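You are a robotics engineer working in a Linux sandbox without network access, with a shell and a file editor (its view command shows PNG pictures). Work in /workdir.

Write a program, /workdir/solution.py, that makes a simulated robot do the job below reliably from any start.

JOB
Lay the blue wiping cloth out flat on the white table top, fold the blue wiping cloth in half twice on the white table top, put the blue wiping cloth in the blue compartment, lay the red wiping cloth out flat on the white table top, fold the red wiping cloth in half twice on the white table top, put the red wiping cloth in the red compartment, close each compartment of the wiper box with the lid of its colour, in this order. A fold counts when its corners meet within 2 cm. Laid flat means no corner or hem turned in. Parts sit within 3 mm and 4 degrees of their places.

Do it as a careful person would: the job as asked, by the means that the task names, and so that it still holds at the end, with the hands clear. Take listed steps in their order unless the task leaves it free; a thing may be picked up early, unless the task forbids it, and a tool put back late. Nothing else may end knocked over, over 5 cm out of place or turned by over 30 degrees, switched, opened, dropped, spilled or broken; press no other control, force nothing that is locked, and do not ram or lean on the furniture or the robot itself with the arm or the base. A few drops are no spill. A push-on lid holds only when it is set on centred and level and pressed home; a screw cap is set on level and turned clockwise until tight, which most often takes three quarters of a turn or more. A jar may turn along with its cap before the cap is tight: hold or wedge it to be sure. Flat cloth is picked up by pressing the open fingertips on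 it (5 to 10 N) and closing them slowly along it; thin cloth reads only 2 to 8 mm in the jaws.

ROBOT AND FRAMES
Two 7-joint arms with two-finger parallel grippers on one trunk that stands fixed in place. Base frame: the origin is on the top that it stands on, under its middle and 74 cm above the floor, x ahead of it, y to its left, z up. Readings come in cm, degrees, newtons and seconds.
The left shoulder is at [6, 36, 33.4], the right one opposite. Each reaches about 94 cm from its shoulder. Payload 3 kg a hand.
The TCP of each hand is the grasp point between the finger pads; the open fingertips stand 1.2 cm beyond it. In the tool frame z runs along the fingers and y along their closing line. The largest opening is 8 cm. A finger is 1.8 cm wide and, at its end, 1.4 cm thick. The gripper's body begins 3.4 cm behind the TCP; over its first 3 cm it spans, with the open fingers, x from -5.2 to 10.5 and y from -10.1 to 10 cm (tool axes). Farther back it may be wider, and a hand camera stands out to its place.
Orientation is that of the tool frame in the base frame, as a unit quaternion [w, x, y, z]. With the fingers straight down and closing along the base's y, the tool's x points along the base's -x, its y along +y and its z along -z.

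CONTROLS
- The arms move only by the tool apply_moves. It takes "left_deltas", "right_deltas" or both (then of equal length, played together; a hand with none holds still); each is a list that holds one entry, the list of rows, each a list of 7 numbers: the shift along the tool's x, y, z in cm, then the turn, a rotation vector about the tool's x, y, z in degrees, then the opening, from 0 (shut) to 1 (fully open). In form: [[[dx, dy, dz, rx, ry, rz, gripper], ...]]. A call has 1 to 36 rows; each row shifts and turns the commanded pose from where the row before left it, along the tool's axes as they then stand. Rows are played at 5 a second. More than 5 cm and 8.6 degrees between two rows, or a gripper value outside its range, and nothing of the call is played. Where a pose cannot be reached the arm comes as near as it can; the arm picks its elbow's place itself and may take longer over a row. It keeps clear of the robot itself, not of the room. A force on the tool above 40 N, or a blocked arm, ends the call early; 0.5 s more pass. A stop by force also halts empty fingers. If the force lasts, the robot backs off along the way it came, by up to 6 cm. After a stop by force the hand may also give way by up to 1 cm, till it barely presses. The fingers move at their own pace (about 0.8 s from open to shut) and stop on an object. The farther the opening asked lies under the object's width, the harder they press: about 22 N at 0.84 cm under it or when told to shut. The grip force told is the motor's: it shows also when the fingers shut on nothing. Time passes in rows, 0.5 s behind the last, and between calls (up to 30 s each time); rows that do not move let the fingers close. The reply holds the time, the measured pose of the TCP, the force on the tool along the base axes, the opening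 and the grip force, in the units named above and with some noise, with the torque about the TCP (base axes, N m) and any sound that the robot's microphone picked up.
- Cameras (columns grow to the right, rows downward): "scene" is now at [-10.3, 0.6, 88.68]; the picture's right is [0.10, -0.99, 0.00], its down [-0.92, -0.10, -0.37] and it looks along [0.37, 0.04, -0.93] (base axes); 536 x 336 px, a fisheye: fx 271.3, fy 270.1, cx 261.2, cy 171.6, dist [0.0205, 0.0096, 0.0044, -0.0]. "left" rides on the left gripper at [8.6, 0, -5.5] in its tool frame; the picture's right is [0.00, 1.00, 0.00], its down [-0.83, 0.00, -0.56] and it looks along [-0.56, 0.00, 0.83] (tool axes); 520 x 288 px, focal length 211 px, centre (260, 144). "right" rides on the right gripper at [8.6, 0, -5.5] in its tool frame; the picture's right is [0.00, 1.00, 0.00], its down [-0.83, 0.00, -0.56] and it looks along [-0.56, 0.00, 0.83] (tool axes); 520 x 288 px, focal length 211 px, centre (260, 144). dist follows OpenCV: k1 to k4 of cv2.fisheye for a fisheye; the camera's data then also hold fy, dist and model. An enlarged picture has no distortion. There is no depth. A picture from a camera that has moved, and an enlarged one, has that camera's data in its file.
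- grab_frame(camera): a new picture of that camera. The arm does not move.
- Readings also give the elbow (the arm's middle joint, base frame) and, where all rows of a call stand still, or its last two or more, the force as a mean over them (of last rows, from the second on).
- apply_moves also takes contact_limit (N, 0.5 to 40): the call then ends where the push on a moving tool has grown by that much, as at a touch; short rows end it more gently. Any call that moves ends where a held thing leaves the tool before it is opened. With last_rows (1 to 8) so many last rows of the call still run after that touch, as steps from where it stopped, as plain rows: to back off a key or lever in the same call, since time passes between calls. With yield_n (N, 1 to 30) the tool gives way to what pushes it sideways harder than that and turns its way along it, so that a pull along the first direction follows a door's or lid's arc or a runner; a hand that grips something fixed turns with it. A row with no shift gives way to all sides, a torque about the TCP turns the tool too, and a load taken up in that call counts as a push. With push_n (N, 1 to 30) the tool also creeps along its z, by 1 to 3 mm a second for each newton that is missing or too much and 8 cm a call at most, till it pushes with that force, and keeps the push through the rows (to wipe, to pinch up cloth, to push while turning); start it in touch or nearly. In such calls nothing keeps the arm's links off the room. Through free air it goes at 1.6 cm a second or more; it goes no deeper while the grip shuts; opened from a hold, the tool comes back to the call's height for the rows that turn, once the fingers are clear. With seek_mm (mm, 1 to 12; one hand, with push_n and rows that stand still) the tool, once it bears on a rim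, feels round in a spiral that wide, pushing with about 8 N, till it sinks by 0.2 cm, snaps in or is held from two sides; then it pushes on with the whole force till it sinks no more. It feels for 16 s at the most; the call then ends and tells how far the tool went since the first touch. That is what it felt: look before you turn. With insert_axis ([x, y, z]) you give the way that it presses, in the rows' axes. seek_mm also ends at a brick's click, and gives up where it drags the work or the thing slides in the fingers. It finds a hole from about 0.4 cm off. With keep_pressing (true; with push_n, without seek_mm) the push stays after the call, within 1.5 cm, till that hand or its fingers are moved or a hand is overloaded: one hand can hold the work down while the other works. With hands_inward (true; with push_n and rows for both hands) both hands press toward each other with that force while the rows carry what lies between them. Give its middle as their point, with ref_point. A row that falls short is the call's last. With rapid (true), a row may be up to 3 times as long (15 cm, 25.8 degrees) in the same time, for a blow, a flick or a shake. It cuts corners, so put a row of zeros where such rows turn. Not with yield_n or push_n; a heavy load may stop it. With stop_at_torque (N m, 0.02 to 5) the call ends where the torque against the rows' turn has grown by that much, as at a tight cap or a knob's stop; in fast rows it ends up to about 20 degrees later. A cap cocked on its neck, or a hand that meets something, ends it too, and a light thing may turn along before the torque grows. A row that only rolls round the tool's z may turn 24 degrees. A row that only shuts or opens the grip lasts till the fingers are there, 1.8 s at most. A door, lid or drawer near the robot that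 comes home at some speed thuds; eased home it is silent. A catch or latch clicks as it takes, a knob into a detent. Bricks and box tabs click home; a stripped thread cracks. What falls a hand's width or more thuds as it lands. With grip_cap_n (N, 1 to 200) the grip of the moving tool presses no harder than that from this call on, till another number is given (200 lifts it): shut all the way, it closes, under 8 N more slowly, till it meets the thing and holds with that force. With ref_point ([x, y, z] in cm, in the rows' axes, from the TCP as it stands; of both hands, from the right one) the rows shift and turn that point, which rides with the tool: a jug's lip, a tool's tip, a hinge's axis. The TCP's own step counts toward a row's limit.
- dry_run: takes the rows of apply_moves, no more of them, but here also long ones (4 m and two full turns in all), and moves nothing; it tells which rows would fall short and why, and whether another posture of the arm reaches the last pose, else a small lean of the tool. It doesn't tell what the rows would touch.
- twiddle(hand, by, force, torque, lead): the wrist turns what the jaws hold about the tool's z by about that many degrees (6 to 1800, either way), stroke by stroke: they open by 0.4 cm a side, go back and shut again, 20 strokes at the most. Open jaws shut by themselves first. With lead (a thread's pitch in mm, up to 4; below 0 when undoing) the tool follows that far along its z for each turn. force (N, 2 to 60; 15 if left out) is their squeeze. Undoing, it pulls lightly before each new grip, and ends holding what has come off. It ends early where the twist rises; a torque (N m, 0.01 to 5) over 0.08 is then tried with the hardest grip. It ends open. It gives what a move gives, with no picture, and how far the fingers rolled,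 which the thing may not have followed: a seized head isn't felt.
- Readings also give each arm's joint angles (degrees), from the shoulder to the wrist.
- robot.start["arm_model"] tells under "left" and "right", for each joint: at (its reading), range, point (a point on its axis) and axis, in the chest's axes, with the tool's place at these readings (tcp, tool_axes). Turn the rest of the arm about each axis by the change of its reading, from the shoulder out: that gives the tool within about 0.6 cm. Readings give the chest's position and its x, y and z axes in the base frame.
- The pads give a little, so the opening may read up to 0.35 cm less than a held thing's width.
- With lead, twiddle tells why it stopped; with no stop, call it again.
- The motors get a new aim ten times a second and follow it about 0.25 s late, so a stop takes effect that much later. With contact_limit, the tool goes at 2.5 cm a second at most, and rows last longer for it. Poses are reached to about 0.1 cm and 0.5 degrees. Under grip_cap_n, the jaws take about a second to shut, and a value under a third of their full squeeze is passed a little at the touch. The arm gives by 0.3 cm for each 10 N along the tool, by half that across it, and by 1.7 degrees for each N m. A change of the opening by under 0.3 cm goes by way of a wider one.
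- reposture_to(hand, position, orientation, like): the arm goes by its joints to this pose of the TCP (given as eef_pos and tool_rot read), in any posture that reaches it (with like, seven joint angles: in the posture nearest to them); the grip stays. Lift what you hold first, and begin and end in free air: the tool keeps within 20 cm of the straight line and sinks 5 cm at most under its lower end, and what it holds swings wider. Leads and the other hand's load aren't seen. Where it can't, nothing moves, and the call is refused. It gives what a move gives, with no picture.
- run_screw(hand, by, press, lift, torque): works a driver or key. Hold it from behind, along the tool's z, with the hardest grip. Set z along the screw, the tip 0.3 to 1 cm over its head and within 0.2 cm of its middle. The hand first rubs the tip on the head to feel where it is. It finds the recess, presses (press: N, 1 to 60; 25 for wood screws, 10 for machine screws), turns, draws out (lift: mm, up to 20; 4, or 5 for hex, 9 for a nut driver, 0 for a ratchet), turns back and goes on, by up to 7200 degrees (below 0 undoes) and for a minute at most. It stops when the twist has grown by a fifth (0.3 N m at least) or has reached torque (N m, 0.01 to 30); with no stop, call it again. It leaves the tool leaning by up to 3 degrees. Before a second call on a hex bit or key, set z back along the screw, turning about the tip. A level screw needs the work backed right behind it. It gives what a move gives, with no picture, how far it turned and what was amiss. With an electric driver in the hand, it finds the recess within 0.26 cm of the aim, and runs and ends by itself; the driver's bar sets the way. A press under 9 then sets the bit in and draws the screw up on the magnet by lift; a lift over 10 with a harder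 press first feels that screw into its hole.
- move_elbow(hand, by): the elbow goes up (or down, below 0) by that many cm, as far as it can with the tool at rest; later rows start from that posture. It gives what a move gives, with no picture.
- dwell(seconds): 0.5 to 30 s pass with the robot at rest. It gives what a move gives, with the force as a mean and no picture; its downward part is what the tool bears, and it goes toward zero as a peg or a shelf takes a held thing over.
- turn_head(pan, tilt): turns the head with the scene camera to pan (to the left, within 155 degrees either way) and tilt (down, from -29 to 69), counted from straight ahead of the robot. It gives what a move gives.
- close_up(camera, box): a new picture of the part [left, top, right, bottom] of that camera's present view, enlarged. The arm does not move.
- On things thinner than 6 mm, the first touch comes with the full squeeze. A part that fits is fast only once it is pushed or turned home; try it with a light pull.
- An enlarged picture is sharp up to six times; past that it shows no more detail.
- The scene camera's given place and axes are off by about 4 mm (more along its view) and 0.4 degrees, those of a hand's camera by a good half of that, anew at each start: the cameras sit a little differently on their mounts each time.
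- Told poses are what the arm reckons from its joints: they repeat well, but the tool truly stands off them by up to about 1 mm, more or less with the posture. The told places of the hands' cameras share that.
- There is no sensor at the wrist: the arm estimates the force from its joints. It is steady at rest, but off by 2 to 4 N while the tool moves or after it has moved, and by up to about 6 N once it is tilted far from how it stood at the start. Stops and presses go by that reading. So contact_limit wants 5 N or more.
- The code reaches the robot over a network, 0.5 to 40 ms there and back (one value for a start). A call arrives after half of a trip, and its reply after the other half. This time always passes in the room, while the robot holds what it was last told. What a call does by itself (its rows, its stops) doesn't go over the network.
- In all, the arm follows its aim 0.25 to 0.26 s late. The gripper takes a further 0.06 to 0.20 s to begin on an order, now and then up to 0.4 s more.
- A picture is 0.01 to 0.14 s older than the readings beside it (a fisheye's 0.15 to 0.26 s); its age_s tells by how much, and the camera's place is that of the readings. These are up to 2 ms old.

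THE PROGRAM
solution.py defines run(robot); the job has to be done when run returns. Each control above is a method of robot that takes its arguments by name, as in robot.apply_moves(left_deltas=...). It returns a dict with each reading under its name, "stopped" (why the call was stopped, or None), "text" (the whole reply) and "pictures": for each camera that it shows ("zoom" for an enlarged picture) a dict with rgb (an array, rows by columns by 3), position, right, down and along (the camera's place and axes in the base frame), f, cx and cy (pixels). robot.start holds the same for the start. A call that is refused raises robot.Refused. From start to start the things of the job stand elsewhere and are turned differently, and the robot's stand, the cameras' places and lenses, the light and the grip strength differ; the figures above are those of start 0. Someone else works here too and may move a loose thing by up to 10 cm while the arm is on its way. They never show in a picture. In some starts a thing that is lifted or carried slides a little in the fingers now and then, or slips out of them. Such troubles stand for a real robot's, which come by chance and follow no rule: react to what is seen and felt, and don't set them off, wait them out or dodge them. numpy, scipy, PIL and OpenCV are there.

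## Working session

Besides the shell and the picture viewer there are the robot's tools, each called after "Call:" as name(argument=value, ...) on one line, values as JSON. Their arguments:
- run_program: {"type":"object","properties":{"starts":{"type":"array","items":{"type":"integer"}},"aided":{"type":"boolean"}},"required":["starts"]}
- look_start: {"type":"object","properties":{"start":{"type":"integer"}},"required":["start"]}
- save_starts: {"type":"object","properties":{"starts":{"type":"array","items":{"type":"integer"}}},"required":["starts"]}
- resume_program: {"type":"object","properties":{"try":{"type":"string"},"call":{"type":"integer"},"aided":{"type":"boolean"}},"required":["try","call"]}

Start 0 reads:
time_s: 0.0
left_eef_pos: [51.25, 38.28, 28.04]
left_tool_rot: [0.0, 0.0, 1.0, 0.0]
left_wrist_force: [0.0, 0.0, 0.0]
left_moment: [0.0, 0.0, 0.0]
left_gripper_width: 8.0
left_grip_force: 0.0
left_joint angles: [-3.9, -12.4, 1.0, 140.7, 0.3, 51.8, -3.1]
left_elbow: [7.3, 35.9, 66.01]
right_eef_pos: [62.12, -10.7, 35.42]
right_tool_rot: [0.0, 0.0, 1.0, 0.0]
right_wrist_force: [0.0, 0.0, 0.0]
right_moment: [0.0, 0.0, 0.0]
right_gripper_width: 8.0
right_grip_force: 0.1
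right_joint angles: [19.4, 10.9, 5.3, 101.2, -1.1, 68.0, 25.0]
right_elbow: [19.0, -30.58, 62.89]
chest position: [-0.01, 0.0, 33.4]
chest axes: [[1.0, 0.0, 0.0], [0.0, 1.0, 0.0], [0.0, 0.0, 1.0]]
head pan, tilt: [6.0, 68.0]
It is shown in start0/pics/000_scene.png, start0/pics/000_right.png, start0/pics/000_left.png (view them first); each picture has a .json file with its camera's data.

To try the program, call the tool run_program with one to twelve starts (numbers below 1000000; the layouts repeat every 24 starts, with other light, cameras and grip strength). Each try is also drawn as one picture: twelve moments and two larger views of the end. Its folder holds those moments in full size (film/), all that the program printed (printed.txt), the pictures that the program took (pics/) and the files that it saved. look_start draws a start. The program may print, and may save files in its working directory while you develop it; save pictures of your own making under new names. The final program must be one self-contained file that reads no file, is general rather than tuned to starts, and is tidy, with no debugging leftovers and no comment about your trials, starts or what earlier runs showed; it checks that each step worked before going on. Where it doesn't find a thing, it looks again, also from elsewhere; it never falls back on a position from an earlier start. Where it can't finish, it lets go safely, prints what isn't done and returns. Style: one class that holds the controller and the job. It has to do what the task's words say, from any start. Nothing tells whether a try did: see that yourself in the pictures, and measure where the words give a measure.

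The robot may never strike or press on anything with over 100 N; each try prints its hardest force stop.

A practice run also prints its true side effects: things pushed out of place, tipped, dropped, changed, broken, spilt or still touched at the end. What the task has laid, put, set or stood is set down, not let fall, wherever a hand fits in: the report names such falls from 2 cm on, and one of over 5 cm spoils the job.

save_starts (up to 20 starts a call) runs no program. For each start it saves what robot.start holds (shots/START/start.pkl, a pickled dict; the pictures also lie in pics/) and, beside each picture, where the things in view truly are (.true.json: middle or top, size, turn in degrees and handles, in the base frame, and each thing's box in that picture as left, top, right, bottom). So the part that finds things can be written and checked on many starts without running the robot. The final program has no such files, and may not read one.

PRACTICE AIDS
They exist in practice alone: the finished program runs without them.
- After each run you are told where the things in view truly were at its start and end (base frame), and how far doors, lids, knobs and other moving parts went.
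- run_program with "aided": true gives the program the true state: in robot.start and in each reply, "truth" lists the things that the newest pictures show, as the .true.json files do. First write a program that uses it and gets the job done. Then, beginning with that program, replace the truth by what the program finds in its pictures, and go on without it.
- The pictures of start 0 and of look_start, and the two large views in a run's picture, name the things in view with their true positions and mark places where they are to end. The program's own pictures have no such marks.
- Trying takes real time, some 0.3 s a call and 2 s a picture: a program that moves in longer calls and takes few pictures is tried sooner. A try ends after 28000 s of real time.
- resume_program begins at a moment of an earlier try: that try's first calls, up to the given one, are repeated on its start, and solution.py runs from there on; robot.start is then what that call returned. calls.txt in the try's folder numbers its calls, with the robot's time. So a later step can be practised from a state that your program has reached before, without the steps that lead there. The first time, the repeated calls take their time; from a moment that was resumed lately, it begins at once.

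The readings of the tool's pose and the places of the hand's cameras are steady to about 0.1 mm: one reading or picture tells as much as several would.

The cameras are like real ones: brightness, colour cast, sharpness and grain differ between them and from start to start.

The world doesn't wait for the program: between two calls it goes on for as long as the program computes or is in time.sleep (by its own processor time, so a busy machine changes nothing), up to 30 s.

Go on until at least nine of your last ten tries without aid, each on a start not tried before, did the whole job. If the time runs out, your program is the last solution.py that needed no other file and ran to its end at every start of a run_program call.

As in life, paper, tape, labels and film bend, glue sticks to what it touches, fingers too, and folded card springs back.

```bash
cd /workdir; ls -laR . | head -50; cat start0/pics/*.json; nproc; free -g; python3 -c "import cv2, numpy, scipy; print(cv2.__version__, numpy.__version__, scipy.__version__)"
```

```text
.:
total 16
drwxr-xr-x  4 agent agent 4096 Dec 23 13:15 .
drwxr-xr-x 22 root  root  4096 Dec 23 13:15 ..
drwxr-xr-x  2 agent agent 4096 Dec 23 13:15 pics
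drwxr-xr-x  3 agent agent 4096 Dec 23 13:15 start0

./pics:
total 8
drwxr-xr-x 2 agent agent 4096 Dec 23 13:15 .
drwxr-xr-x 4 agent agent 4096 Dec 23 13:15 ..

./start0:
total 12
drwxr-xr-x 3 agent agent 4096 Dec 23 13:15 .
drwxr-xr-x 4 agent agent 4096 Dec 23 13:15 ..
drwxr-xr-x 2 agent agent 4096 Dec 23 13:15 pics

./start0/pics:
total 648
drwxr-xr-x 2 agent agent   4096 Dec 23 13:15 .
drwxr-xr-x 3 agent agent   4096 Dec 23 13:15 ..
-rw-r--r-- 1 agent agent    192 Jan  1  1970 000_left.json
-rw-r--r-- 1 agent agent 171314 Jan  1  1970 000_left.png
-rw-r--r-- 1 agent agent    194 Jan  1  1970 000_right.json
-rw-r--r-- 1 agent agent 180568 Jan  1  1970 000_right.png
-rw-r--r-- 1 agent agent    265 Jan  1  1970 000_scene.json
-rw-r--r-- 1 agent agent 286204 Jan  1  1970 000_scene.png
{"position": [42.78, 38.21, 33.54], "right": [0.0009, 1.0, 0.0004], "down": [0.8271, -0.001, 0.5621], "along": [0.5621, -0.0001, -0.8271], "f": 211.1, "cx": 260.0, "cy": 144.0, "age_s": 0.019}{"position": [53.56, -10.66, 41.01], "right": [0.0011, 1.0, 0.0006], "down": [0.8271, -0.0011, 0.5621], "along": [0.5621, -0.0001, -0.8271], "f": 211.1, "cx": 260.0, "cy": 144.0, "age_s": 0.023}{"position": [-10.3, 0.6, 88.68], "right": [0.104, -0.9946, 0.0], "down": [-0.9224, -0.0964, -0.3739], "along": [0.3719, 0.0389, -0.9275], "f": 271.3, "cx": 261.2, "cy": 171.6, "fy": 270.1, "dist": [0.0205, 0.0096, 0.0044, -0.0], "model": "fisheye", "age_s": 0.226}2
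               total        used        free      shared  buff/cache   available
Mem:               3           0           3           0           0           3
Swap:              0           0           0
4.12.0 2.3.5 1.16.1
```

View /workdir/start0/pics/000_scene.png

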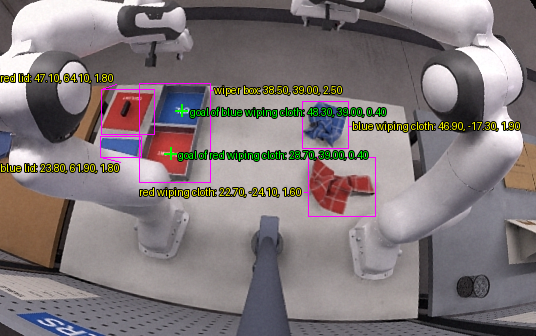

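View /workdir/start0/pics/000_right.png

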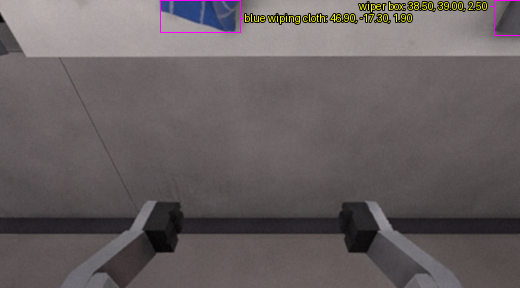

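View /workdir/start0/pics/000_left.png

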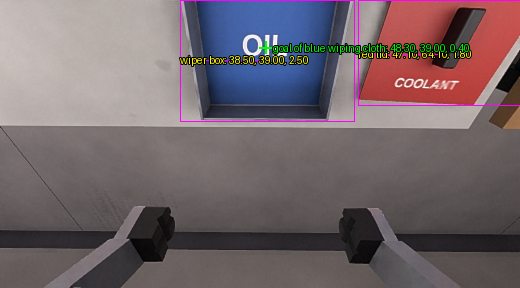

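Call:
save_starts(starts=[0,1,2,3,4,5,6,7,8,9,10,11])

```text
shots/0: start.pkl, pics/000_scene.true.json, pics/000_right.true.json, pics/000_left.true.json
shots/1: start.pkl, pics/000_scene.true.json, pics/000_right.true.json, pics/000_left.true.json
shots/2: start.pkl, pics/000_scene.true.json, pics/000_right.true.json, pics/000_left.true.json
shots/3: start.pkl, pics/000_scene.true.json, pics/000_right.true.json, pics/000_left.true.json
shots/4: start.pkl, pics/000_scene.true.json, pics/000_right.true.json, pics/000_left.true.json
shots/5: start.pkl, pics/000_scene.true.json, pics/000_right.true.json, pics/000_left.true.json
shots/6: start.pkl, pics/000_scene.true.json, pics/000_right.true.json, pics/000_left.true.json
shots/7: start.pkl, pics/000_scene.true.json, pics/000_right.true.json, pics/000_left.true.json
shots/8: start.pkl, pics/000_scene.true.json, pics/000_right.true.json, pics/000_left.true.json
shots/9: start.pkl, pics/000_scene.true.json, pics/000_right.true.json, pics/000_left.true.json
shots/10: start.pkl, pics/000_scene.true.json, pics/000_right.true.json, pics/000_left.true.json
shots/11: start.pkl, pics/000_scene.true.json, pics/000_right.true.json, pics/000_left.true.json
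```

```bash
cd /workdir; ls shots/0 shots/0/pics; cat shots/0/pics/000_scene.true.json; echo; python3 -c "
import pickle
d=pickle.load(open('shots/0/start.pkl','rb'))
for k,v in d.items():
    if k=='pictures':
        for c,p in v.items():
            print(c,{a:(b.shape if a=='rgb' else b) for a,b in p.items()})
    else: print(k,repr(v))
"
```

```text
shots/0:
pics
start.pkl

shots/0/pics:
000_left.json
000_left.png
000_left.true.json
000_right.json
000_right.png
000_right.true.json
000_scene.json
000_scene.png
000_scene.true.json
{"time_s": 0.0, "things": [{"name": "blue wiping cloth", "centre": [46.9, -17.3, 1.9], "corners": [[37.0, -20.7, 0.6], [54.9, -27.2, 0.1], [57.8, -15.1, 1.0], [42.6, -9.3, 1.6]], "top_z": 5.8, "own_corners": [[46.6, -18.5, 0.1], [41.3, -10.6, 3.7], [46.6, -20.6, 1.6], [55.2, -24.3, 0.1]], "lies_open": 0.28, "box": [302, 101, 348, 148]}, {"name": "white table top", "top": [19.5, 11.0, 0.0], "size": [128.0, 83.0], "yaw": 90.0}, {"name": "blue compartment", "top": [48.3, 39.0, 0.4], "size": [18.4, 18.4], "yaw": 90.0}, {"name": "red wiping cloth", "centre": [22.7, -24.1, 1.6], "corners": [[12.3, -24.8, 0.1], [25.6, -34.0, 1.6], [32.9, -14.7, 0.9], [20.4, -12.2, 2.6]], "top_z": 5.1, "own_corners": [[20.0, -35.4, 0.1], [25.0, -26.3, 0.1], [32.9, -14.7, 0.9], [12.3, -24.8, 0.1]], "lies_open": 0.31, "box": [308, 157, 375, 216]}, {"name": "red compartment", "top": [28.7, 39.0, 0.4], "size": [18.4, 18.4], "yaw": 90.0}, {"name": "blue lid", "centre": [23.8, 61.9, 1.8], "size": [19.0, 19.0, 3.6], "yaw": -89.0, "tilt": 0, "foot_top_z": [0.0, 3.6], "box": [100, 136, 141, 157]}, {"name": "red lid", "centre": [47.1, 64.1, 1.8], "size": [19.0, 19.0, 3.6], "yaw": 87.0, "tilt": 0, "foot_top_z": [0.0, 3.6], "box": [101, 89, 154, 134]}, {"name": "wiper box", "centre":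 [38.5, 39.0, 2.5], "size": [19.2, 38.8, 5.0], "yaw": 90.0, "tilt": 0, "foot_top_z": [0.0, 5.0], "box": [139, 83, 210, 182]}]}
stopped None
text 'time_s: 0.0\nleft_eef_pos: [51.25, 38.28, 28.04]\nleft_tool_rot: [0.0, 0.0, 1.0, 0.0]\nleft_wrist_force: [0.0, 0.0, 0.0]\nleft_moment: [0.0, 0.0, 0.0]\nleft_gripper_width: 8.0\nleft_grip_force: 0.0\nleft_joint angles: [-3.9, -12.4, 1.0, 140.7, 0.3, 51.8, -3.1]\nleft_elbow: [7.3, 35.9, 66.01]\nright_eef_pos: [62.12, -10.7, 35.42]\nright_tool_rot: [0.0, 0.0, 1.0, 0.0]\nright_wrist_force: [0.0, 0.0, 0.0]\nright_moment: [0.0, 0.0, 0.0]\nright_gripper_width: 8.0\nright_grip_force: 0.1\nright_joint angles: [19.4, 10.9, 5.3, 101.2, -1.1, 68.0, 25.0]\nright_elbow: [19.0, -30.58, 62.89]\nchest position: [-0.01, 0.0, 33.4]\nchest axes: [[1.0, 0.0, 0.0], [0.0, 1.0, 0.0], [0.0, 0.0, 1.0]]\nhead pan, tilt: [6.0, 68.0]'
time_s 0.0
left_eef_pos [51.25, 38.28, 28.04]
left_tool_rot [0.0, 0.0, 1.0, 0.0]
left_wrist_force [0.0, 0.0, 0.0]
left_moment [0.0, 0.0, 0.0]
left_gripper_width 8.0
left_grip_force 0.0
left_joint angles [-3.9, -12.4, 1.0, 140.7, 0.3, 51.8, -3.1]
left_elbow [7.3, 35.9, 66.01]
right_eef_pos [62.12, -10.7, 35.42]
right_tool_rot [0.0, 0.0, 1.0, 0.0]
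right_wrist_force [0.0, 0.0, 0.0]
right_moment [0.0, 0.0, 0.0]
right_gripper_width 8.0
right_grip_force 0.1
right_joint angles [19.4, 10.9, 5.3, 101.2, -1.1, 68.0, 25.0]
right_elbow [19.0, -30.58, 62.89]
chest position [-0.01, 0.0, 33.4]
chest axes [[1.0, 0.0, 0.0], [0.0, 1.0, 0.0], [0.0, 0.0, 1.0]]
head pan, tilt [6.0, 68.0]
scene {'position': array([-10.3 ,   0.6 ,  88.68]), 'right': array([ 0.104 , -0.9946,  0.    ]), 'down': array([-0.9224, -0.0964, -0.3739]), 'along': array([ 0.3719,  0.0389, -0.9275]), 'f': 271.3, 'cx': 261.2, 'cy': 171.6, 'fy': 270.1, 'dist': array([ 0.0205,  0.0096,  0.0044, -0.    ]), 'model': 'fisheye', 'age_s': 0.226, 'rgb': (336, 536, 3)}
right {'position': array([ 53.56, -10.66,  41.01]), 'right': array([1.1e-03, 1.0e+00, 6.0e-04]), 'down': array([ 0.8271, -0.0011,  0.5621]), 'along': array([ 5.621e-01, -1.000e-04, -8.271e-01]), 'f': 211.1, 'cx': 260.0, 'cy': 144.0, 'age_s': 0.023, 'rgb': (288, 520, 3)}
left {'position': array([42.78, 38.21, 33.54]), 'right': array([9.e-04, 1.e+00, 4.e-04]), 'down': array([ 0.8271, -0.001 ,  0.5621]), 'along': array([ 5.621e-01, -1.000e-04, -8.271e-01]), 'f': 211.1, 'cx': 260.0, 'cy': 144.0, 'age_s': 0.019, 'rgb': (288, 520, 3)}
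arm_model {'left': {'at': [-3.87, -12.43, 1.0, 140.66, 0.29, 51.78, -3.08], 'range': [[-164.0, 164.0], [-99.0, 99.0], [-164.0, 164.0], [6.0, 174.0], [-164.0, 164.0], [-33.0, 179.0], [-209.0, 119.0]], 'point': [[6.0, 36.0, 0.0], [6.0, 36.0, 0.0], [-0.79, 35.54, 30.86], [7.26, 35.94, 32.64], [42.48, 37.79, 15.36], [42.48, 37.79, 15.36], [51.27, 38.26, 4.65]], 'axis': [[0.0, 0.0, -1.0], [-0.0676, 0.9977, 0.0], [0.2148, 0.0145, -0.9766], [-0.0505, 0.9987, 0.0038], [-0.7844, -0.042, 0.6188], [-0.0536, 0.9986, -0.0002], [0.0002, 0.0002, 1.0]], 'slides': [False, False, False, False, False, False, False], 'tcp': [51.26, 38.26, -5.35], 'tool_axes': [[-1.0, 0.0001, 0.0002], [0.0001, 1.0, -0.0002], [-0.0002, -0.0002, -1.0]]}, 'right': {'at': [19.38, 10.92, 5.3, 101.18, -1.09, 67.96, 25.0], 'range': [[-164.0, 164.0], [-99.0, 99.0], [-164.0, 164.0], [6.0, 174.0], [-164.0, 164.0], [-33.0, 179.0], [-209.0, 119.0]], 'point': [[6.0, -36.0, 0.0], [6.0, -36.0, 0.0], [11.65, -34.01, 31.03], [19.0, -30.62, 29.48], [54.14, -14.42, 22.71], [54.14, -14.42, 22.71], [62.11, -10.7, 12.0]], 'axis': [[0.0, 0.0, 1.0], [-0.3318, 0.9434, 0.0], [0.1787, 0.0628, 0.9819], [-0.4159, 0.9092, 0.0175], [0.8401, 0.3915, -0.3754], [-0.4224, 0.9064, -0.0001], [-0.0002, -0.0001, -1.0]], 'slides': [False, False, False, False, False, False, False], 'tcp': [62.11, -10.7, 2.0], 'tool_axes': [[-1.0, 0.0003, 0.0002], [0.0003, 1.0, -0.0001], [-0.0002, -0.0001, -1.0]]}}
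```

Call:
save_starts(starts=[12,13,14,15,16,17,18,19,20,21,22,23])

```text
shots/12: start.pkl, pics/000_scene.true.json, pics/000_right.true.json, pics/000_left.true.json
shots/13: start.pkl, pics/000_scene.true.json, pics/000_right.true.json, pics/000_left.true.json
shots/14: start.pkl, pics/000_scene.true.json, pics/000_right.true.json, pics/000_left.true.json
shots/15: start.pkl, pics/000_scene.true.json, pics/000_right.true.json, pics/000_left.true.json
shots/16: start.pkl, pics/000_scene.true.json, pics/000_right.true.json, pics/000_left.true.json
shots/17: start.pkl, pics/000_scene.true.json, pics/000_right.true.json, pics/000_left.true.json
shots/18: start.pkl, pics/000_scene.true.json, pics/000_right.true.json, pics/000_left.true.json
shots/19: start.pkl, pics/000_scene.true.json, pics/000_right.true.json, pics/000_left.true.json
shots/20: start.pkl, pics/000_scene.true.json, pics/000_right.true.json, pics/000_left.true.json
shots/21: start.pkl, pics/000_scene.true.json, pics/000_right.true.json, pics/000_left.true.json
shots/22: start.pkl, pics/000_scene.true.json, pics/000_right.true.json, pics/000_left.true.json
shots/23: start.pkl, pics/000_scene.true.json, pics/000_right.true.json, pics/000_left.true.json
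```

```bash
cd /workdir; mkdir -p tools view; cat > tools/overview.py <<'E'
import pickle, json, numpy as np, cv2
ims=[]
for s in range(24):
    d=pickle.load(open(f'shots/{s}/start.pkl','rb'))
    t=json.load(open(f'shots/{s}/pics/000_scene.true.json'))
    print('==',s,d['head pan, tilt'],d['pictures']['scene']['position'],d['left_eef_pos'],d['right_eef_pos'], d['chest position'], d['arm_model']['left']['point'][0])
    for th in t['things']:
        print('   ',th['name'],{k:v for k,v in th.items() if k in('centre','top','size','yaw','lies_open','top_z')})
    im=d['pictures']['scene']['rgb'].copy()
    cv2.putText(im,str(s),(5,25),0,0.9,(255,255,0),2)
    ims.append(im)
for k in range(2):
    g=np.vstack([np.hstack(ims[k*12+r*3:k*12+r*3+3]) for r in range(4)])
    cv2.imwrite(f'view/ov{k}.png',g[:,:,::-1])
E
python3 tools/overview.py
```

```text
== 0 [6.0, 68.0] [-10.3    0.6   88.68] [51.25, 38.28, 28.04] [62.12, -10.7, 35.42] [-0.01, 0.0, 33.4] [6.0, 36.0, 0.0]
    blue wiping cloth {'centre': [46.9, -17.3, 1.9], 'top_z': 5.8, 'lies_open': 0.28}
    white table top {'top': [19.5, 11.0, 0.0], 'size': [128.0, 83.0], 'yaw': 90.0}
    blue compartment {'top': [48.3, 39.0, 0.4], 'size': [18.4, 18.4], 'yaw': 90.0}
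    red wiping cloth {'centre': [22.7, -24.1, 1.6], 'top_z': 5.1, 'lies_open': 0.31}
    red compartment {'top': [28.7, 39.0, 0.4], 'size': [18.4, 18.4], 'yaw': 90.0}
    blue lid {'centre': [23.8, 61.9, 1.8], 'size': [19.0, 19.0, 3.6], 'yaw': -89.0}
    red lid {'centre': [47.1, 64.1, 1.8], 'size': [19.0, 19.0, 3.6], 'yaw': 87.0}
    wiper box {'centre': [38.5, 39.0, 2.5], 'size': [19.2, 38.8, 5.0], 'yaw': 90.0}
== 1 [25.4, 68.8] [-10.9    2.41  88.61] [54.83, 37.63, 34.93] [56.08, -4.04, 34.66] [0.02, 0.01, 33.41] [6.0, 36.0, 0.0]
    blue wiping cloth {'centre': [51.4, -15.1, 1.9], 'top_z': 5.7, 'lies_open': 0.24}
    white table top {'top': [19.5, 11.0, 0.0], 'size': [128.0, 83.0], 'yaw': 90.0}
    blue compartment {'top': [48.3, 39.0, 0.4], 'size': [18.4, 18.4], 'yaw': 90.0}
    red wiping cloth {'centre': [23.0, -21.0, 1.5], 'top_z': 6.0, 'lies_open': 0.33}
    red compartment {'top': [28.7, 39.0, 0.4], 'size': [18.4, 18.4], 'yaw': 90.0}
    blue lid {'centre': [25.6, 62.5, 1.8], 'size': [19.0, 19.0, 3.6], 'yaw': 88.0}
    red lid {'centre': [50.6, 64.0, 1.8], 'size': [19.0, 19.0, 3.6], 'yaw': 90.0}
    wiper box {'centre': [38.5, 39.0, 2.5], 'size': [19.2, 38.8, 5.0], 'yaw': 90.0}
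== 2 [32.2, 68.8] [-11.23   3.    88.6 ] [15.13, 76.98, 26.7] [63.6, -4.39, 29.21] [-0.02, -0.02, 33.41] [6.0, 36.0, 0.0]
    blue wiping cloth {'centre': [49.1, -14.5, 1.8], 'top_z': 6.1, 'lies_open': 0.23}
    white table top {'top': [19.5, 11.0, 0.0], 'size': [128.0, 83.0], 'yaw': 90.0}
    blue compartment {'top': [48.3, 39.0, 0.4], 'size': [18.4, 18.4], 'yaw': 90.0}
    red wiping cloth {'centre': [25.4, -19.7, 1.7], 'top_z': 5.1, 'lies_open': 0.29}
    red compartment {'top': [28.7, 39.0, 0.4], 'size': [18.4, 18.4], 'yaw': 90.0}
    blue lid {'centre': [22.4, 62.9, 1.8], 'size': [19.0, 19.0, 3.6], 'yaw': -64.0}
    red lid {'centre': [49.1, 63.2, 1.8], 'size': [19.0, 19.0, 3.6], 'yaw': 92.0}
== 3 [14.3, 67.3] [-10.36   1.44  88.75] [14.88, 77.01, 26.23] [60.59, -10.46, 24.54] [-0.01, 0.01, 33.38] [6.0, 36.0, 0.0]
    blue wiping cloth {'centre': [48.5, -15.3, 1.8], 'top_z': 5.6, 'lies_open': 0.25}
    white table top {'top': [19.5, 11.0, 0.0], 'size': [128.0, 83.0], 'yaw': 90.0}
    blue compartment {'top': [48.3, 39.0, 0.4], 'size': [18.4, 18.4], 'yaw': 90.0}
    red wiping cloth {'centre': [22.5, -16.7, 1.5], 'top_z': 5.2, 'lies_open': 0.32}
    red compartment {'top': [28.7, 39.0, 0.4], 'size': [18.4, 18.4], 'yaw': 90.0}
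    blue lid {'centre': [14.7, 65.6, 1.8], 'size': [19.0, 19.0, 3.6], 'yaw': 129.0}
    red lid {'centre': [48.7, 61.6, 1.8], 'size': [19.0, 19.0, 3.6], 'yaw': 94.0}
== 4 [11.5, 58.0] [-9.19  1.39 89.79] [13.97, 77.23, 24.75] [64.67, 1.19, 25.39] [-0.02, -0.02, 33.4] [6.0, 36.0, 0.0]
    blue wiping cloth {'centre': [47.4, -18.1, 1.9], 'top_z': 5.4, 'lies_open': 0.26}
    white table top {'top': [19.5, 11.0, 0.0], 'size': [128.0, 83.0], 'yaw': 90.0}
    blue compartment {'top': [48.3, 39.0, 0.4], 'size': [18.4, 18.4], 'yaw': 90.0}
    red wiping cloth {'centre': [23.4, -16.2, 1.4], 'top_z': 5.1, 'lies_open': 0.32}
    red compartment {'top': [28.7, 39.0, 0.4], 'size': [18.4, 18.4], 'yaw': 90.0}
    blue lid {'centre': [15.4, 62.7, 1.8], 'size': [19.0, 19.0, 3.6], 'yaw': 20.0}
    red lid {'centre': [43.3, 73.7, 1.8], 'size': [19.0, 19.0, 3.6], 'yaw': -37.0}
== 5 [1.7, 64.0] [-9.76  0.19 89.1 ] [15.34, 76.93, 33.51] [61.48, -8.41, 25.07] [0.01, 0.01, 33.39] [6.0, 36.0, 0.0]
    blue wiping cloth {'centre': [50.5, -17.9, 1.8], 'top_z': 6.1, 'lies_open': 0.25}
    white table top {'top': [19.5, 11.0, 0.0], 'size': [128.0, 83.0], 'yaw': 90.0}
    blue compartment {'top': [48.3, 39.0, 0.4], 'size': [18.4, 18.4], 'yaw': 90.0}
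    red wiping cloth {'centre': [19.1, -20.8, 1.6], 'top_z': 6.5, 'lies_open': 0.32}
    red compartment {'top': [28.7, 39.0, 0.4], 'size': [18.4, 18.4], 'yaw': 90.0}
    blue lid {'centre': [17.1, 61.6, 1.8], 'size': [19.0, 19.0, 3.6], 'yaw': 88.0}
    red lid {'centre': [49.9, 61.5, 1.8], 'size': [19.0, 19.0, 3.6], 'yaw': -95.0}
== 6 [-2.5, 59.8] [-9.25 -0.29 89.58] [42.11, 35.81, 35.13] [55.64, -6.16, 33.9] [-0.01, 0.02, 33.39] [6.0, 36.0, 0.0]
    blue wiping cloth {'centre': [49.1, -28.7, 1.8], 'top_z': 5.5, 'lies_open': 0.3}
    white table top {'top': [19.5, 11.0, 0.0], 'size': [128.0, 83.0], 'yaw': 90.0}
    blue compartment {'top': [48.3, 39.0, 0.4], 'size': [18.4, 18.4], 'yaw': 90.0}
    red wiping cloth {'centre': [26.1, -18.3, 1.4], 'top_z': 4.7, 'lies_open': 0.31}
    red compartment {'top': [28.7, 39.0, 0.4], 'size': [18.4, 18.4], 'yaw': 90.0}
    blue lid {'centre': [24.6, 59.7, 1.8], 'size': [19.0, 19.0, 3.6], 'yaw': 90.0}
    red lid {'centre': [47.2, 62.6, 1.8], 'size': [19.0, 19.0, 3.6], 'yaw': 76.0}
    wiper box {'centre': [38.5, 39.0, 2.5], 'size': [19.2, 38.8, 5.0], 'yaw': 90.0}
== 7 [8.7, 63.7] [-9.8   0.95 89.13] [15.08, 76.99, 34.39] [55.3, -8.83, 33.22] [0.01, -0.0, 33.39] [6.0, 36.0, 0.0]
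    blue wiping cloth {'centre': [48.4, -18.8, 1.7], 'top_z': 5.3, 'lies_open': 0.23}
    white table top {'top': [19.5, 11.0, 0.0], 'size': [128.0, 83.0], 'yaw': 90.0}
    blue compartment {'top': [48.3, 39.0, 0.4], 'size': [18.4, 18.4], 'yaw': 90.0}
    red wiping cloth {'centre': [25.3, -14.1, 1.6], 'top_z': 6.0, 'lies_open': 0.24}
    red compartment {'top': [28.7, 39.0, 0.4], 'size': [18.4, 18.4], 'yaw': 90.0}
    blue lid {'centre': [17.5, 63.5, 1.8], 'size': [19.0, 19.0, 3.6], 'yaw': -13.0}
    red lid {'centre': [49.3, 62.2, 1.8], 'size': [19.0, 19.0, 3.6], 'yaw': 87.0}
== 8 [6.9, 59.3] [-9.24  0.81 89.63] [15.2, 76.96, 26.81] [63.47, -5.17, 24.97] [-0.0, -0.01, 33.4] [6.0, 36.0, 0.0]
    blue wiping cloth {'centre': [49.4, -22.5, 1.5], 'top_z': 4.7, 'lies_open': 0.26}
    white table top {'top': [19.5, 11.0, 0.0], 'size': [128.0, 83.0], 'yaw': 90.0}
    blue compartment {'top': [48.3, 39.0, 0.4], 'size': [18.4, 18.4], 'yaw': 90.0}
    red wiping cloth {'centre': [23.2, -16.6, 1.7], 'top_z': 5.5, 'lies_open': 0.32}
    red compartment {'top': [28.7, 39.0, 0.4], 'size': [18.4, 18.4], 'yaw': 90.0}
    blue lid {'centre': [18.5, 61.5, 1.8], 'size': [19.0, 19.0, 3.6], 'yaw': 81.0}
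    red lid {'centre': [43.3, 61.5, 1.8], 'size': [19.0, 19.0, 3.6], 'yaw': 79.0}
== 9 [18.9, 58.1] [-9.43  2.24 89.78] [15.25, 76.99, 32.97] [54.57, -4.01, 30.46] [0.01, 0.01, 33.41] [6.0, 36.0, 0.0]
    blue wiping cloth {'centre': [50.2, -26.1, 1.7], 'top_z': 5.3, 'lies_open': 0.26}
    white table top {'top': [19.5, 11.0, 0.0], 'size': [128.0, 83.0], 'yaw': 90.0}
    blue compartment {'top': [48.3, 39.0, 0.4], 'size': [18.4, 18.4], 'yaw': 90.0}
    red wiping cloth {'centre': [21.7, -18.7, 1.4], 'top_z': 4.6, 'lies_open': 0.33}
    red compartment {'top': [28.7, 39.0, 0.4], 'size': [18.4, 18.4], 'yaw': 90.0}
    blue lid {'centre': [18.3, 61.2, 1.8], 'size': [19.0, 19.0, 3.6], 'yaw': 174.0}
    red lid {'centre': [42.7, 61.8, 1.8], 'size': [19.0, 19.0, 3.6], 'yaw': 80.0}
== 10 [-4.6, 68.8] [-10.38  -0.45  88.6 ] [14.48, 77.13, 33.32] [48.47, -1.7, 32.04] [0.02, -0.01, 33.38] [6.0, 36.0, 0.0]
    blue wiping cloth {'centre': [50.9, -21.4, 1.7], 'top_z': 5.7, 'lies_open': 0.25}
    white table top {'top': [19.5, 11.0, 0.0], 'size': [128.0, 83.0], 'yaw': 90.0}
    blue compartment {'top': [48.3, 39.0, 0.4], 'size': [18.4, 18.4], 'yaw': 90.0}
    red wiping cloth {'centre': [28.6, -22.0, 1.6], 'top_z': 4.8, 'lies_open': 0.29}
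    red compartment {'top': [28.7, 39.0, 0.4], 'size': [18.4, 18.4], 'yaw': 90.0}
    blue lid {'centre': [19.7, 62.1, 1.8], 'size': [19.0, 19.0, 3.6], 'yaw': -173.0}
    red lid {'centre': [47.7, 71.6, 1.8], 'size': [19.0, 19.0, 3.6], 'yaw': -130.0}
== 11 [4.0, 68.8] [-10.38   0.39  88.61] [15.36, 76.94, 25.77] [55.2, -9.4, 29.62] [-0.01, 0.0, 33.41] [6.0, 36.0, 0.0]
    blue wiping cloth {'centre': [50.4, -24.6, 1.9], 'top_z': 5.8, 'lies_open': 0.27}
    white table top {'top': [19.5, 11.0, 0.0], 'size': [128.0, 83.0], 'yaw': 90.0}
    blue compartment {'top': [48.3, 39.0, 0.4], 'size': [18.4, 18.4], 'yaw': 90.0}
    red wiping cloth {'centre': [20.3, -21.5, 1.7], 'top_z': 5.8, 'lies_open': 0.29}
    red compartment {'top': [28.7, 39.0, 0.4], 'size': [18.4, 18.4], 'yaw': 90.0}
    blue lid {'centre': [23.4, 62.2, 1.8], 'size': [19.0, 19.0, 3.6], 'yaw': -101.0}
    red lid {'centre': [47.6, 62.0, 1.8], 'size': [19.0, 19.0, 3.6], 'yaw': 0.0}
== 12 [7.6, 68.8] [-10.41   0.74  88.6 ] [15.04, 77.0, 28.69] [51.05, -7.65, 34.46] [0.01, -0.01, 33.42] [6.0, 36.0, 0.0]
    blue wiping cloth {'centre': [49.9, -23.0, 2.0], 'top_z': 6.0, 'lies_open': 0.25}
    white table top {'top': [19.5, 11.0, 0.0], 'size': [128.0, 83.0], 'yaw': 90.0}
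    blue compartment {'top': [48.3, 39.0, 0.4], 'size': [18.4, 18.4], 'yaw': 90.0}
    red wiping cloth {'centre': [21.9, -19.0, 1.4], 'top_z': 4.9, 'lies_open': 0.34}
    red compartment {'top': [28.7, 39.0, 0.4], 'size': [18.4, 18.4], 'yaw': 90.0}
    blue lid {'centre': [17.4, 62.9, 1.8], 'size': [19.0, 19.0, 3.6], 'yaw': 95.0}
    red lid {'centre': [45.8, 62.6, 1.8], 'size': [19.0, 19.0, 3.6], 'yaw': -177.0}
== 13 [9.0, 68.8] [-10.43   0.88  88.6 ] [14.78, 77.0, 35.39] [55.18, -2.6, 26.69] [-0.01, -0.01, 33.43] [6.0, 36.0, 0.0]
    blue wiping cloth {'centre': [47.7, -24.1, 1.7], 'top_z': 5.9, 'lies_open': 0.3}
    white table top {'top': [19.5, 11.0, 0.0], 'size': [128.0, 83.0], 'yaw': 90.0}
    blue compartment {'top': [48.3, 39.0, 0.4], 'size': [18.4, 18.4], 'yaw': 90.0}
    red wiping cloth {'centre': [20.7, -20.1, 1.5], 'top_z': 4.5, 'lies_open': 0.31}
    red compartment {'top': [28.7, 39.0, 0.4], 'size': [18.4, 18.4], 'yaw': 90.0}
    blue lid {'centre': [21.9, 66.2, 1.8], 'size': [19.0, 19.0, 3.6], 'yaw': 110.0}
    red lid {'centre': [47.4, 64.4, 1.8], 'size': [19.0, 19.0, 3.6], 'yaw': 88.0}
== 14 [22.9, 68.8] [-10.81   2.19  88.61] [47.68, 38.52, 33.99] [57.67, -1.62, 28.49] [-0.0, 0.01, 33.4] [6.0, 36.0, 0.0]
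    blue wiping cloth {'centre': [50.4, -18.5, 2.0], 'top_z': 6.2, 'lies_open': 0.24}
    white table top {'top': [19.5, 11.0, 0.0], 'size': [128.0, 83.0], 'yaw': 90.0}
    blue compartment {'top': [48.3, 39.0, 0.4], 'size': [18.4, 18.4], 'yaw': 90.0}
    red wiping cloth {'centre': [25.6, -22.5, 1.6], 'top_z': 5.2, 'lies_open': 0.27}
    red compartment {'top': [28.7, 39.0, 0.4], 'size': [18.4, 18.4], 'yaw': 90.0}
    blue lid {'centre': [22.4, 63.8, 1.8], 'size': [19.0, 19.0, 3.6], 'yaw': 88.0}
    red lid {'centre': [49.8, 63.8, 1.8], 'size': [19.0, 19.0, 3.6], 'yaw': 89.0}
    wiper box {'centre': [38.5, 39.0, 2.5], 'size': [19.2, 38.8, 5.0], 'yaw': 90.0}
== 15 [-7.3, 68.8] [-10.41  -0.71  88.6 ] [45.11, 33.15, 30.84] [57.87, -9.88, 32.95] [-0.0, -0.0, 33.4] [6.0, 36.0, 0.0]
    blue wiping cloth {'centre': [50.4, -26.0, 1.8], 'top_z': 5.9, 'lies_open': 0.27}
    white table top {'top': [19.5, 11.0, 0.0], 'size': [128.0, 83.0], 'yaw': 90.0}
    blue compartment {'top': [48.3, 39.0, 0.4], 'size': [18.4, 18.4], 'yaw': 90.0}
    red wiping cloth {'centre': [25.0, -18.4, 1.7], 'top_z': 5.3, 'lies_open': 0.3}
    red compartment {'top': [28.7, 39.0, 0.4], 'size': [18.4, 18.4], 'yaw': 90.0}
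    blue lid {'centre': [25.4, 62.7, 1.8], 'size': [19.0, 19.0, 3.6], 'yaw': 0.0}
    red lid {'centre': [48.9, 63.7, 1.8], 'size': [19.0, 19.0, 3.6], 'yaw': 97.0}
    wiper box {'centre': [38.5, 39.0, 2.5], 'size': [19.2, 38.8, 5.0], 'yaw': 90.0}
== 16 [11.7, 68.8] [-10.48   1.13  88.6 ] [14.97, 76.98, 27.2] [67.55, -2.86, 31.83] [0.0, 0.0, 33.39] [6.0, 36.0, 0.0]
    blue wiping cloth {'centre': [48.5, -25.9, 1.8], 'top_z': 6.2, 'lies_open': 0.26}
    white table top {'top': [19.5, 11.0, 0.0], 'size': [128.0, 83.0], 'yaw': 90.0}
    blue compartment {'top': [48.3, 39.0, 0.4], 'size': [18.4, 18.4], 'yaw': 90.0}
    red wiping cloth {'centre': [25.9, -16.7, 1.5], 'top_z': 4.6, 'lies_open': 0.31}
    red compartment {'top': [28.7, 39.0, 0.4], 'size': [18.4, 18.4], 'yaw': 90.0}
    blue lid {'centre': [18.9, 64.5, 1.8], 'size': [19.0, 19.0, 3.6], 'yaw': 89.0}
    red lid {'centre': [43.0, 61.5, 1.8], 'size': [19.0, 19.0, 3.6], 'yaw': 85.0}
== 17 [10.7, 68.8] [-10.47   1.05  88.61] [49.13, 45.84, 33.19] [60.56, -6.23, 25.02] [-0.0, -0.01, 33.41] [6.0, 36.0, 0.0]
    blue wiping cloth {'centre': [46.6, -15.6, 1.8], 'top_z': 5.2, 'lies_open': 0.25}
    white table top {'top': [19.5, 11.0, 0.0], 'size': [128.0, 83.0], 'yaw': 90.0}
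    blue compartment {'top': [48.3, 39.0, 0.4], 'size': [18.4, 18.4], 'yaw': 90.0}
    red wiping cloth {'centre': [18.0, -19.9, 1.4], 'top_z': 5.2, 'lies_open': 0.35}
    red compartment {'top': [28.7, 39.0, 0.4], 'size': [18.4, 18.4], 'yaw': 90.0}
    blue lid {'centre': [25.1, 63.9, 1.8], 'size': [19.0, 19.0, 3.6], 'yaw': 89.0}
    red lid {'centre': [48.6, 61.1, 1.8], 'size': [19.0, 19.0, 3.6], 'yaw': 90.0}
    wiper box {'centre': [38.5, 39.0, 2.5], 'size': [19.2, 38.8, 5.0], 'yaw': 90.0}
== 18 [12.8, 68.8] [-10.51   1.25  88.6 ] [20.9, 75.24, 29.31] [65.45, -20.73, 30.17] [0.01, 0.01, 33.39] [6.0, 36.0, 0.0]
    blue wiping cloth {'centre': [50.0, -21.9, 1.8], 'top_z': 6.0, 'lies_open': 0.23}
    white table top {'top': [19.5, 6.0, 0.0], 'size': [128.0, 83.0], 'yaw': 90.0}
    blue compartment {'top': [48.3, 34.0, 0.4], 'size': [18.4, 18.4], 'yaw': 90.0}
    red wiping cloth {'centre': [27.4, -21.9, 1.5], 'top_z': 4.9, 'lies_open': 0.31}
    red compartment {'top': [28.7, 34.0, 0.4], 'size': [18.4, 18.4], 'yaw': 90.0}
    blue lid {'centre': [21.3, 57.2, 1.8], 'size': [19.0, 19.0, 3.6], 'yaw': 71.0}
    red lid {'centre': [48.8, 57.0, 1.8], 'size': [19.0, 19.0, 3.6], 'yaw': 89.0}
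    folded blue t-shirt {'centre': [37.5, 104.2, 2.9], 'size': [28.6, 37.2, 2.0], 'yaw': 91.0}
== 19 [27.2, 68.8] [-10.99   2.57  88.61] [15.09, 76.91, 27.56] [62.2, -3.3, 28.51] [0.0, 0.01, 33.41] [6.0, 36.0, 0.0]
    blue wiping cloth {'centre': [48.2, -29.1, 1.9], 'top_z': 6.3, 'lies_open': 0.22}
    white table top {'top': [19.5, 11.0, 0.0], 'size': [128.0, 83.0], 'yaw': 90.0}
    blue compartment {'top': [48.3, 39.0, 0.4], 'size': [18.4, 18.4], 'yaw': 90.0}
    red wiping cloth {'centre': [23.2, -23.4, 1.4], 'top_z': 4.6, 'lies_open': 0.33}
    red compartment {'top': [28.7, 39.0, 0.4], 'size': [18.4, 18.4], 'yaw': 90.0}
    blue lid {'centre': [18.1, 62.4, 1.8], 'size': [19.0, 19.0, 3.6], 'yaw': 21.0}
    red lid {'centre': [45.5, 63.0, 1.8], 'size': [19.0, 19.0, 3.6], 'yaw': 95.0}
== 20 [32.5, 68.8] [-11.25   3.03  88.6 ] [49.85, 40.53, 33.76] [53.42, -4.89, 29.93] [-0.01, 0.01, 33.4] [6.0, 36.0, 0.0]
    blue wiping cloth {'centre': [48.6, -24.5, 1.9], 'top_z': 6.5, 'lies_open': 0.24}
    white table top {'top': [19.5, 11.0, 0.0], 'size': [128.0, 83.0], 'yaw': 90.0}
    blue compartment {'top': [48.3, 39.0, 0.4], 'size': [18.4, 18.4], 'yaw': 90.0}
    red wiping cloth {'centre': [21.6, -19.4, 1.5], 'top_z': 5.2, 'lies_open': 0.31}
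    red compartment {'top': [28.7, 39.0, 0.4], 'size': [18.4, 18.4], 'yaw': 90.0}
    blue lid {'centre': [22.6, 61.0, 1.8], 'size': [19.0, 19.0, 3.6], 'yaw': 98.0}
    red lid {'centre': [46.4, 63.3, 1.8], 'size': [19.0, 19.0, 3.6], 'yaw': 90.0}
    wiper box {'centre': [38.5, 39.0, 2.5], 'size': [19.2, 38.8, 5.0], 'yaw': 90.0}
== 21 [4.0, 58.7] [-9.14  0.47 89.7 ] [15.37, 76.9, 35.46] [64.13, -5.71, 31.68] [0.0, 0.01, 33.41] [6.0, 36.0, 0.0]
    blue wiping cloth {'centre': [48.2, -20.1, 1.7], 'top_z': 5.3, 'lies_open': 0.28}
    white table top {'top': [19.5, 11.0, 0.0], 'size': [128.0, 83.0], 'yaw': 90.0}
    blue compartment {'top': [48.3, 39.0, 0.4], 'size': [18.4, 18.4], 'yaw': 90.0}
    red wiping cloth {'centre': [26.5, -19.0, 1.6], 'top_z': 4.9, 'lies_open': 0.25}
    red compartment {'top': [28.7, 39.0, 0.4], 'size': [18.4, 18.4], 'yaw': 90.0}
    blue lid {'centre': [18.7, 60.3, 1.8], 'size': [19.0, 19.0, 3.6], 'yaw': -177.0}
    red lid {'centre': [47.9, 62.3, 1.8], 'size': [19.0, 19.0, 3.6], 'yaw': 180.0}
== 22 [29.4, 68.8] [-11.09   2.76  88.6 ] [15.06, 76.98, 29.91] [63.39, -0.49, 34.21] [0.01, 0.0, 33.4] [6.0, 36.0, 0.0]
    blue wiping cloth {'centre': [48.5, -16.1, 2.2], 'top_z': 6.9, 'lies_open': 0.22}
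    white table top {'top': [19.5, 11.0, 0.0], 'size': [128.0, 83.0], 'yaw': 90.0}
    blue compartment {'top': [48.3, 39.0, 0.4], 'size': [18.4, 18.4], 'yaw': 90.0}
    red wiping cloth {'centre': [24.6, -24.1, 1.8], 'top_z': 5.5, 'lies_open': 0.33}
    red compartment {'top': [28.7, 39.0, 0.4], 'size': [18.4, 18.4], 'yaw': 90.0}
    blue lid {'centre': [17.0, 62.0, 1.8], 'size': [19.0, 19.0, 3.6], 'yaw': -8.0}
    red lid {'centre': [42.8, 62.0, 1.8], 'size': [19.0, 19.0, 3.6], 'yaw': 96.0}
== 23 [5.0, 68.8] [-10.39   0.48  88.6 ] [15.3, 76.86, 31.78] [53.63, -4.65, 33.91] [0.01, -0.0, 33.41] [6.0, 36.0, 0.0]
    blue wiping cloth {'centre': [49.4, -27.1, 1.6], 'top_z': 5.2, 'lies_open': 0.28}
    white table top {'top': [19.5, 11.0, 0.0], 'size': [128.0, 83.0], 'yaw': 90.0}
    blue compartment {'top': [48.3, 39.0, 0.4], 'size': [18.4, 18.4], 'yaw': 90.0}
    red wiping cloth {'centre': [21.3, -19.3, 1.4], 'top_z': 5.3, 'lies_open': 0.35}
    red compartment {'top': [28.7, 39.0, 0.4], 'size': [18.4, 18.4], 'yaw': 90.0}
    blue lid {'centre': [22.3, 62.6, 1.8], 'size': [19.0, 19.0, 3.6], 'yaw': -103.0}
    red lid {'centre': [45.6, 61.1, 1.8], 'size': [19.0, 19.0, 3.6], 'yaw': 93.0}
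```

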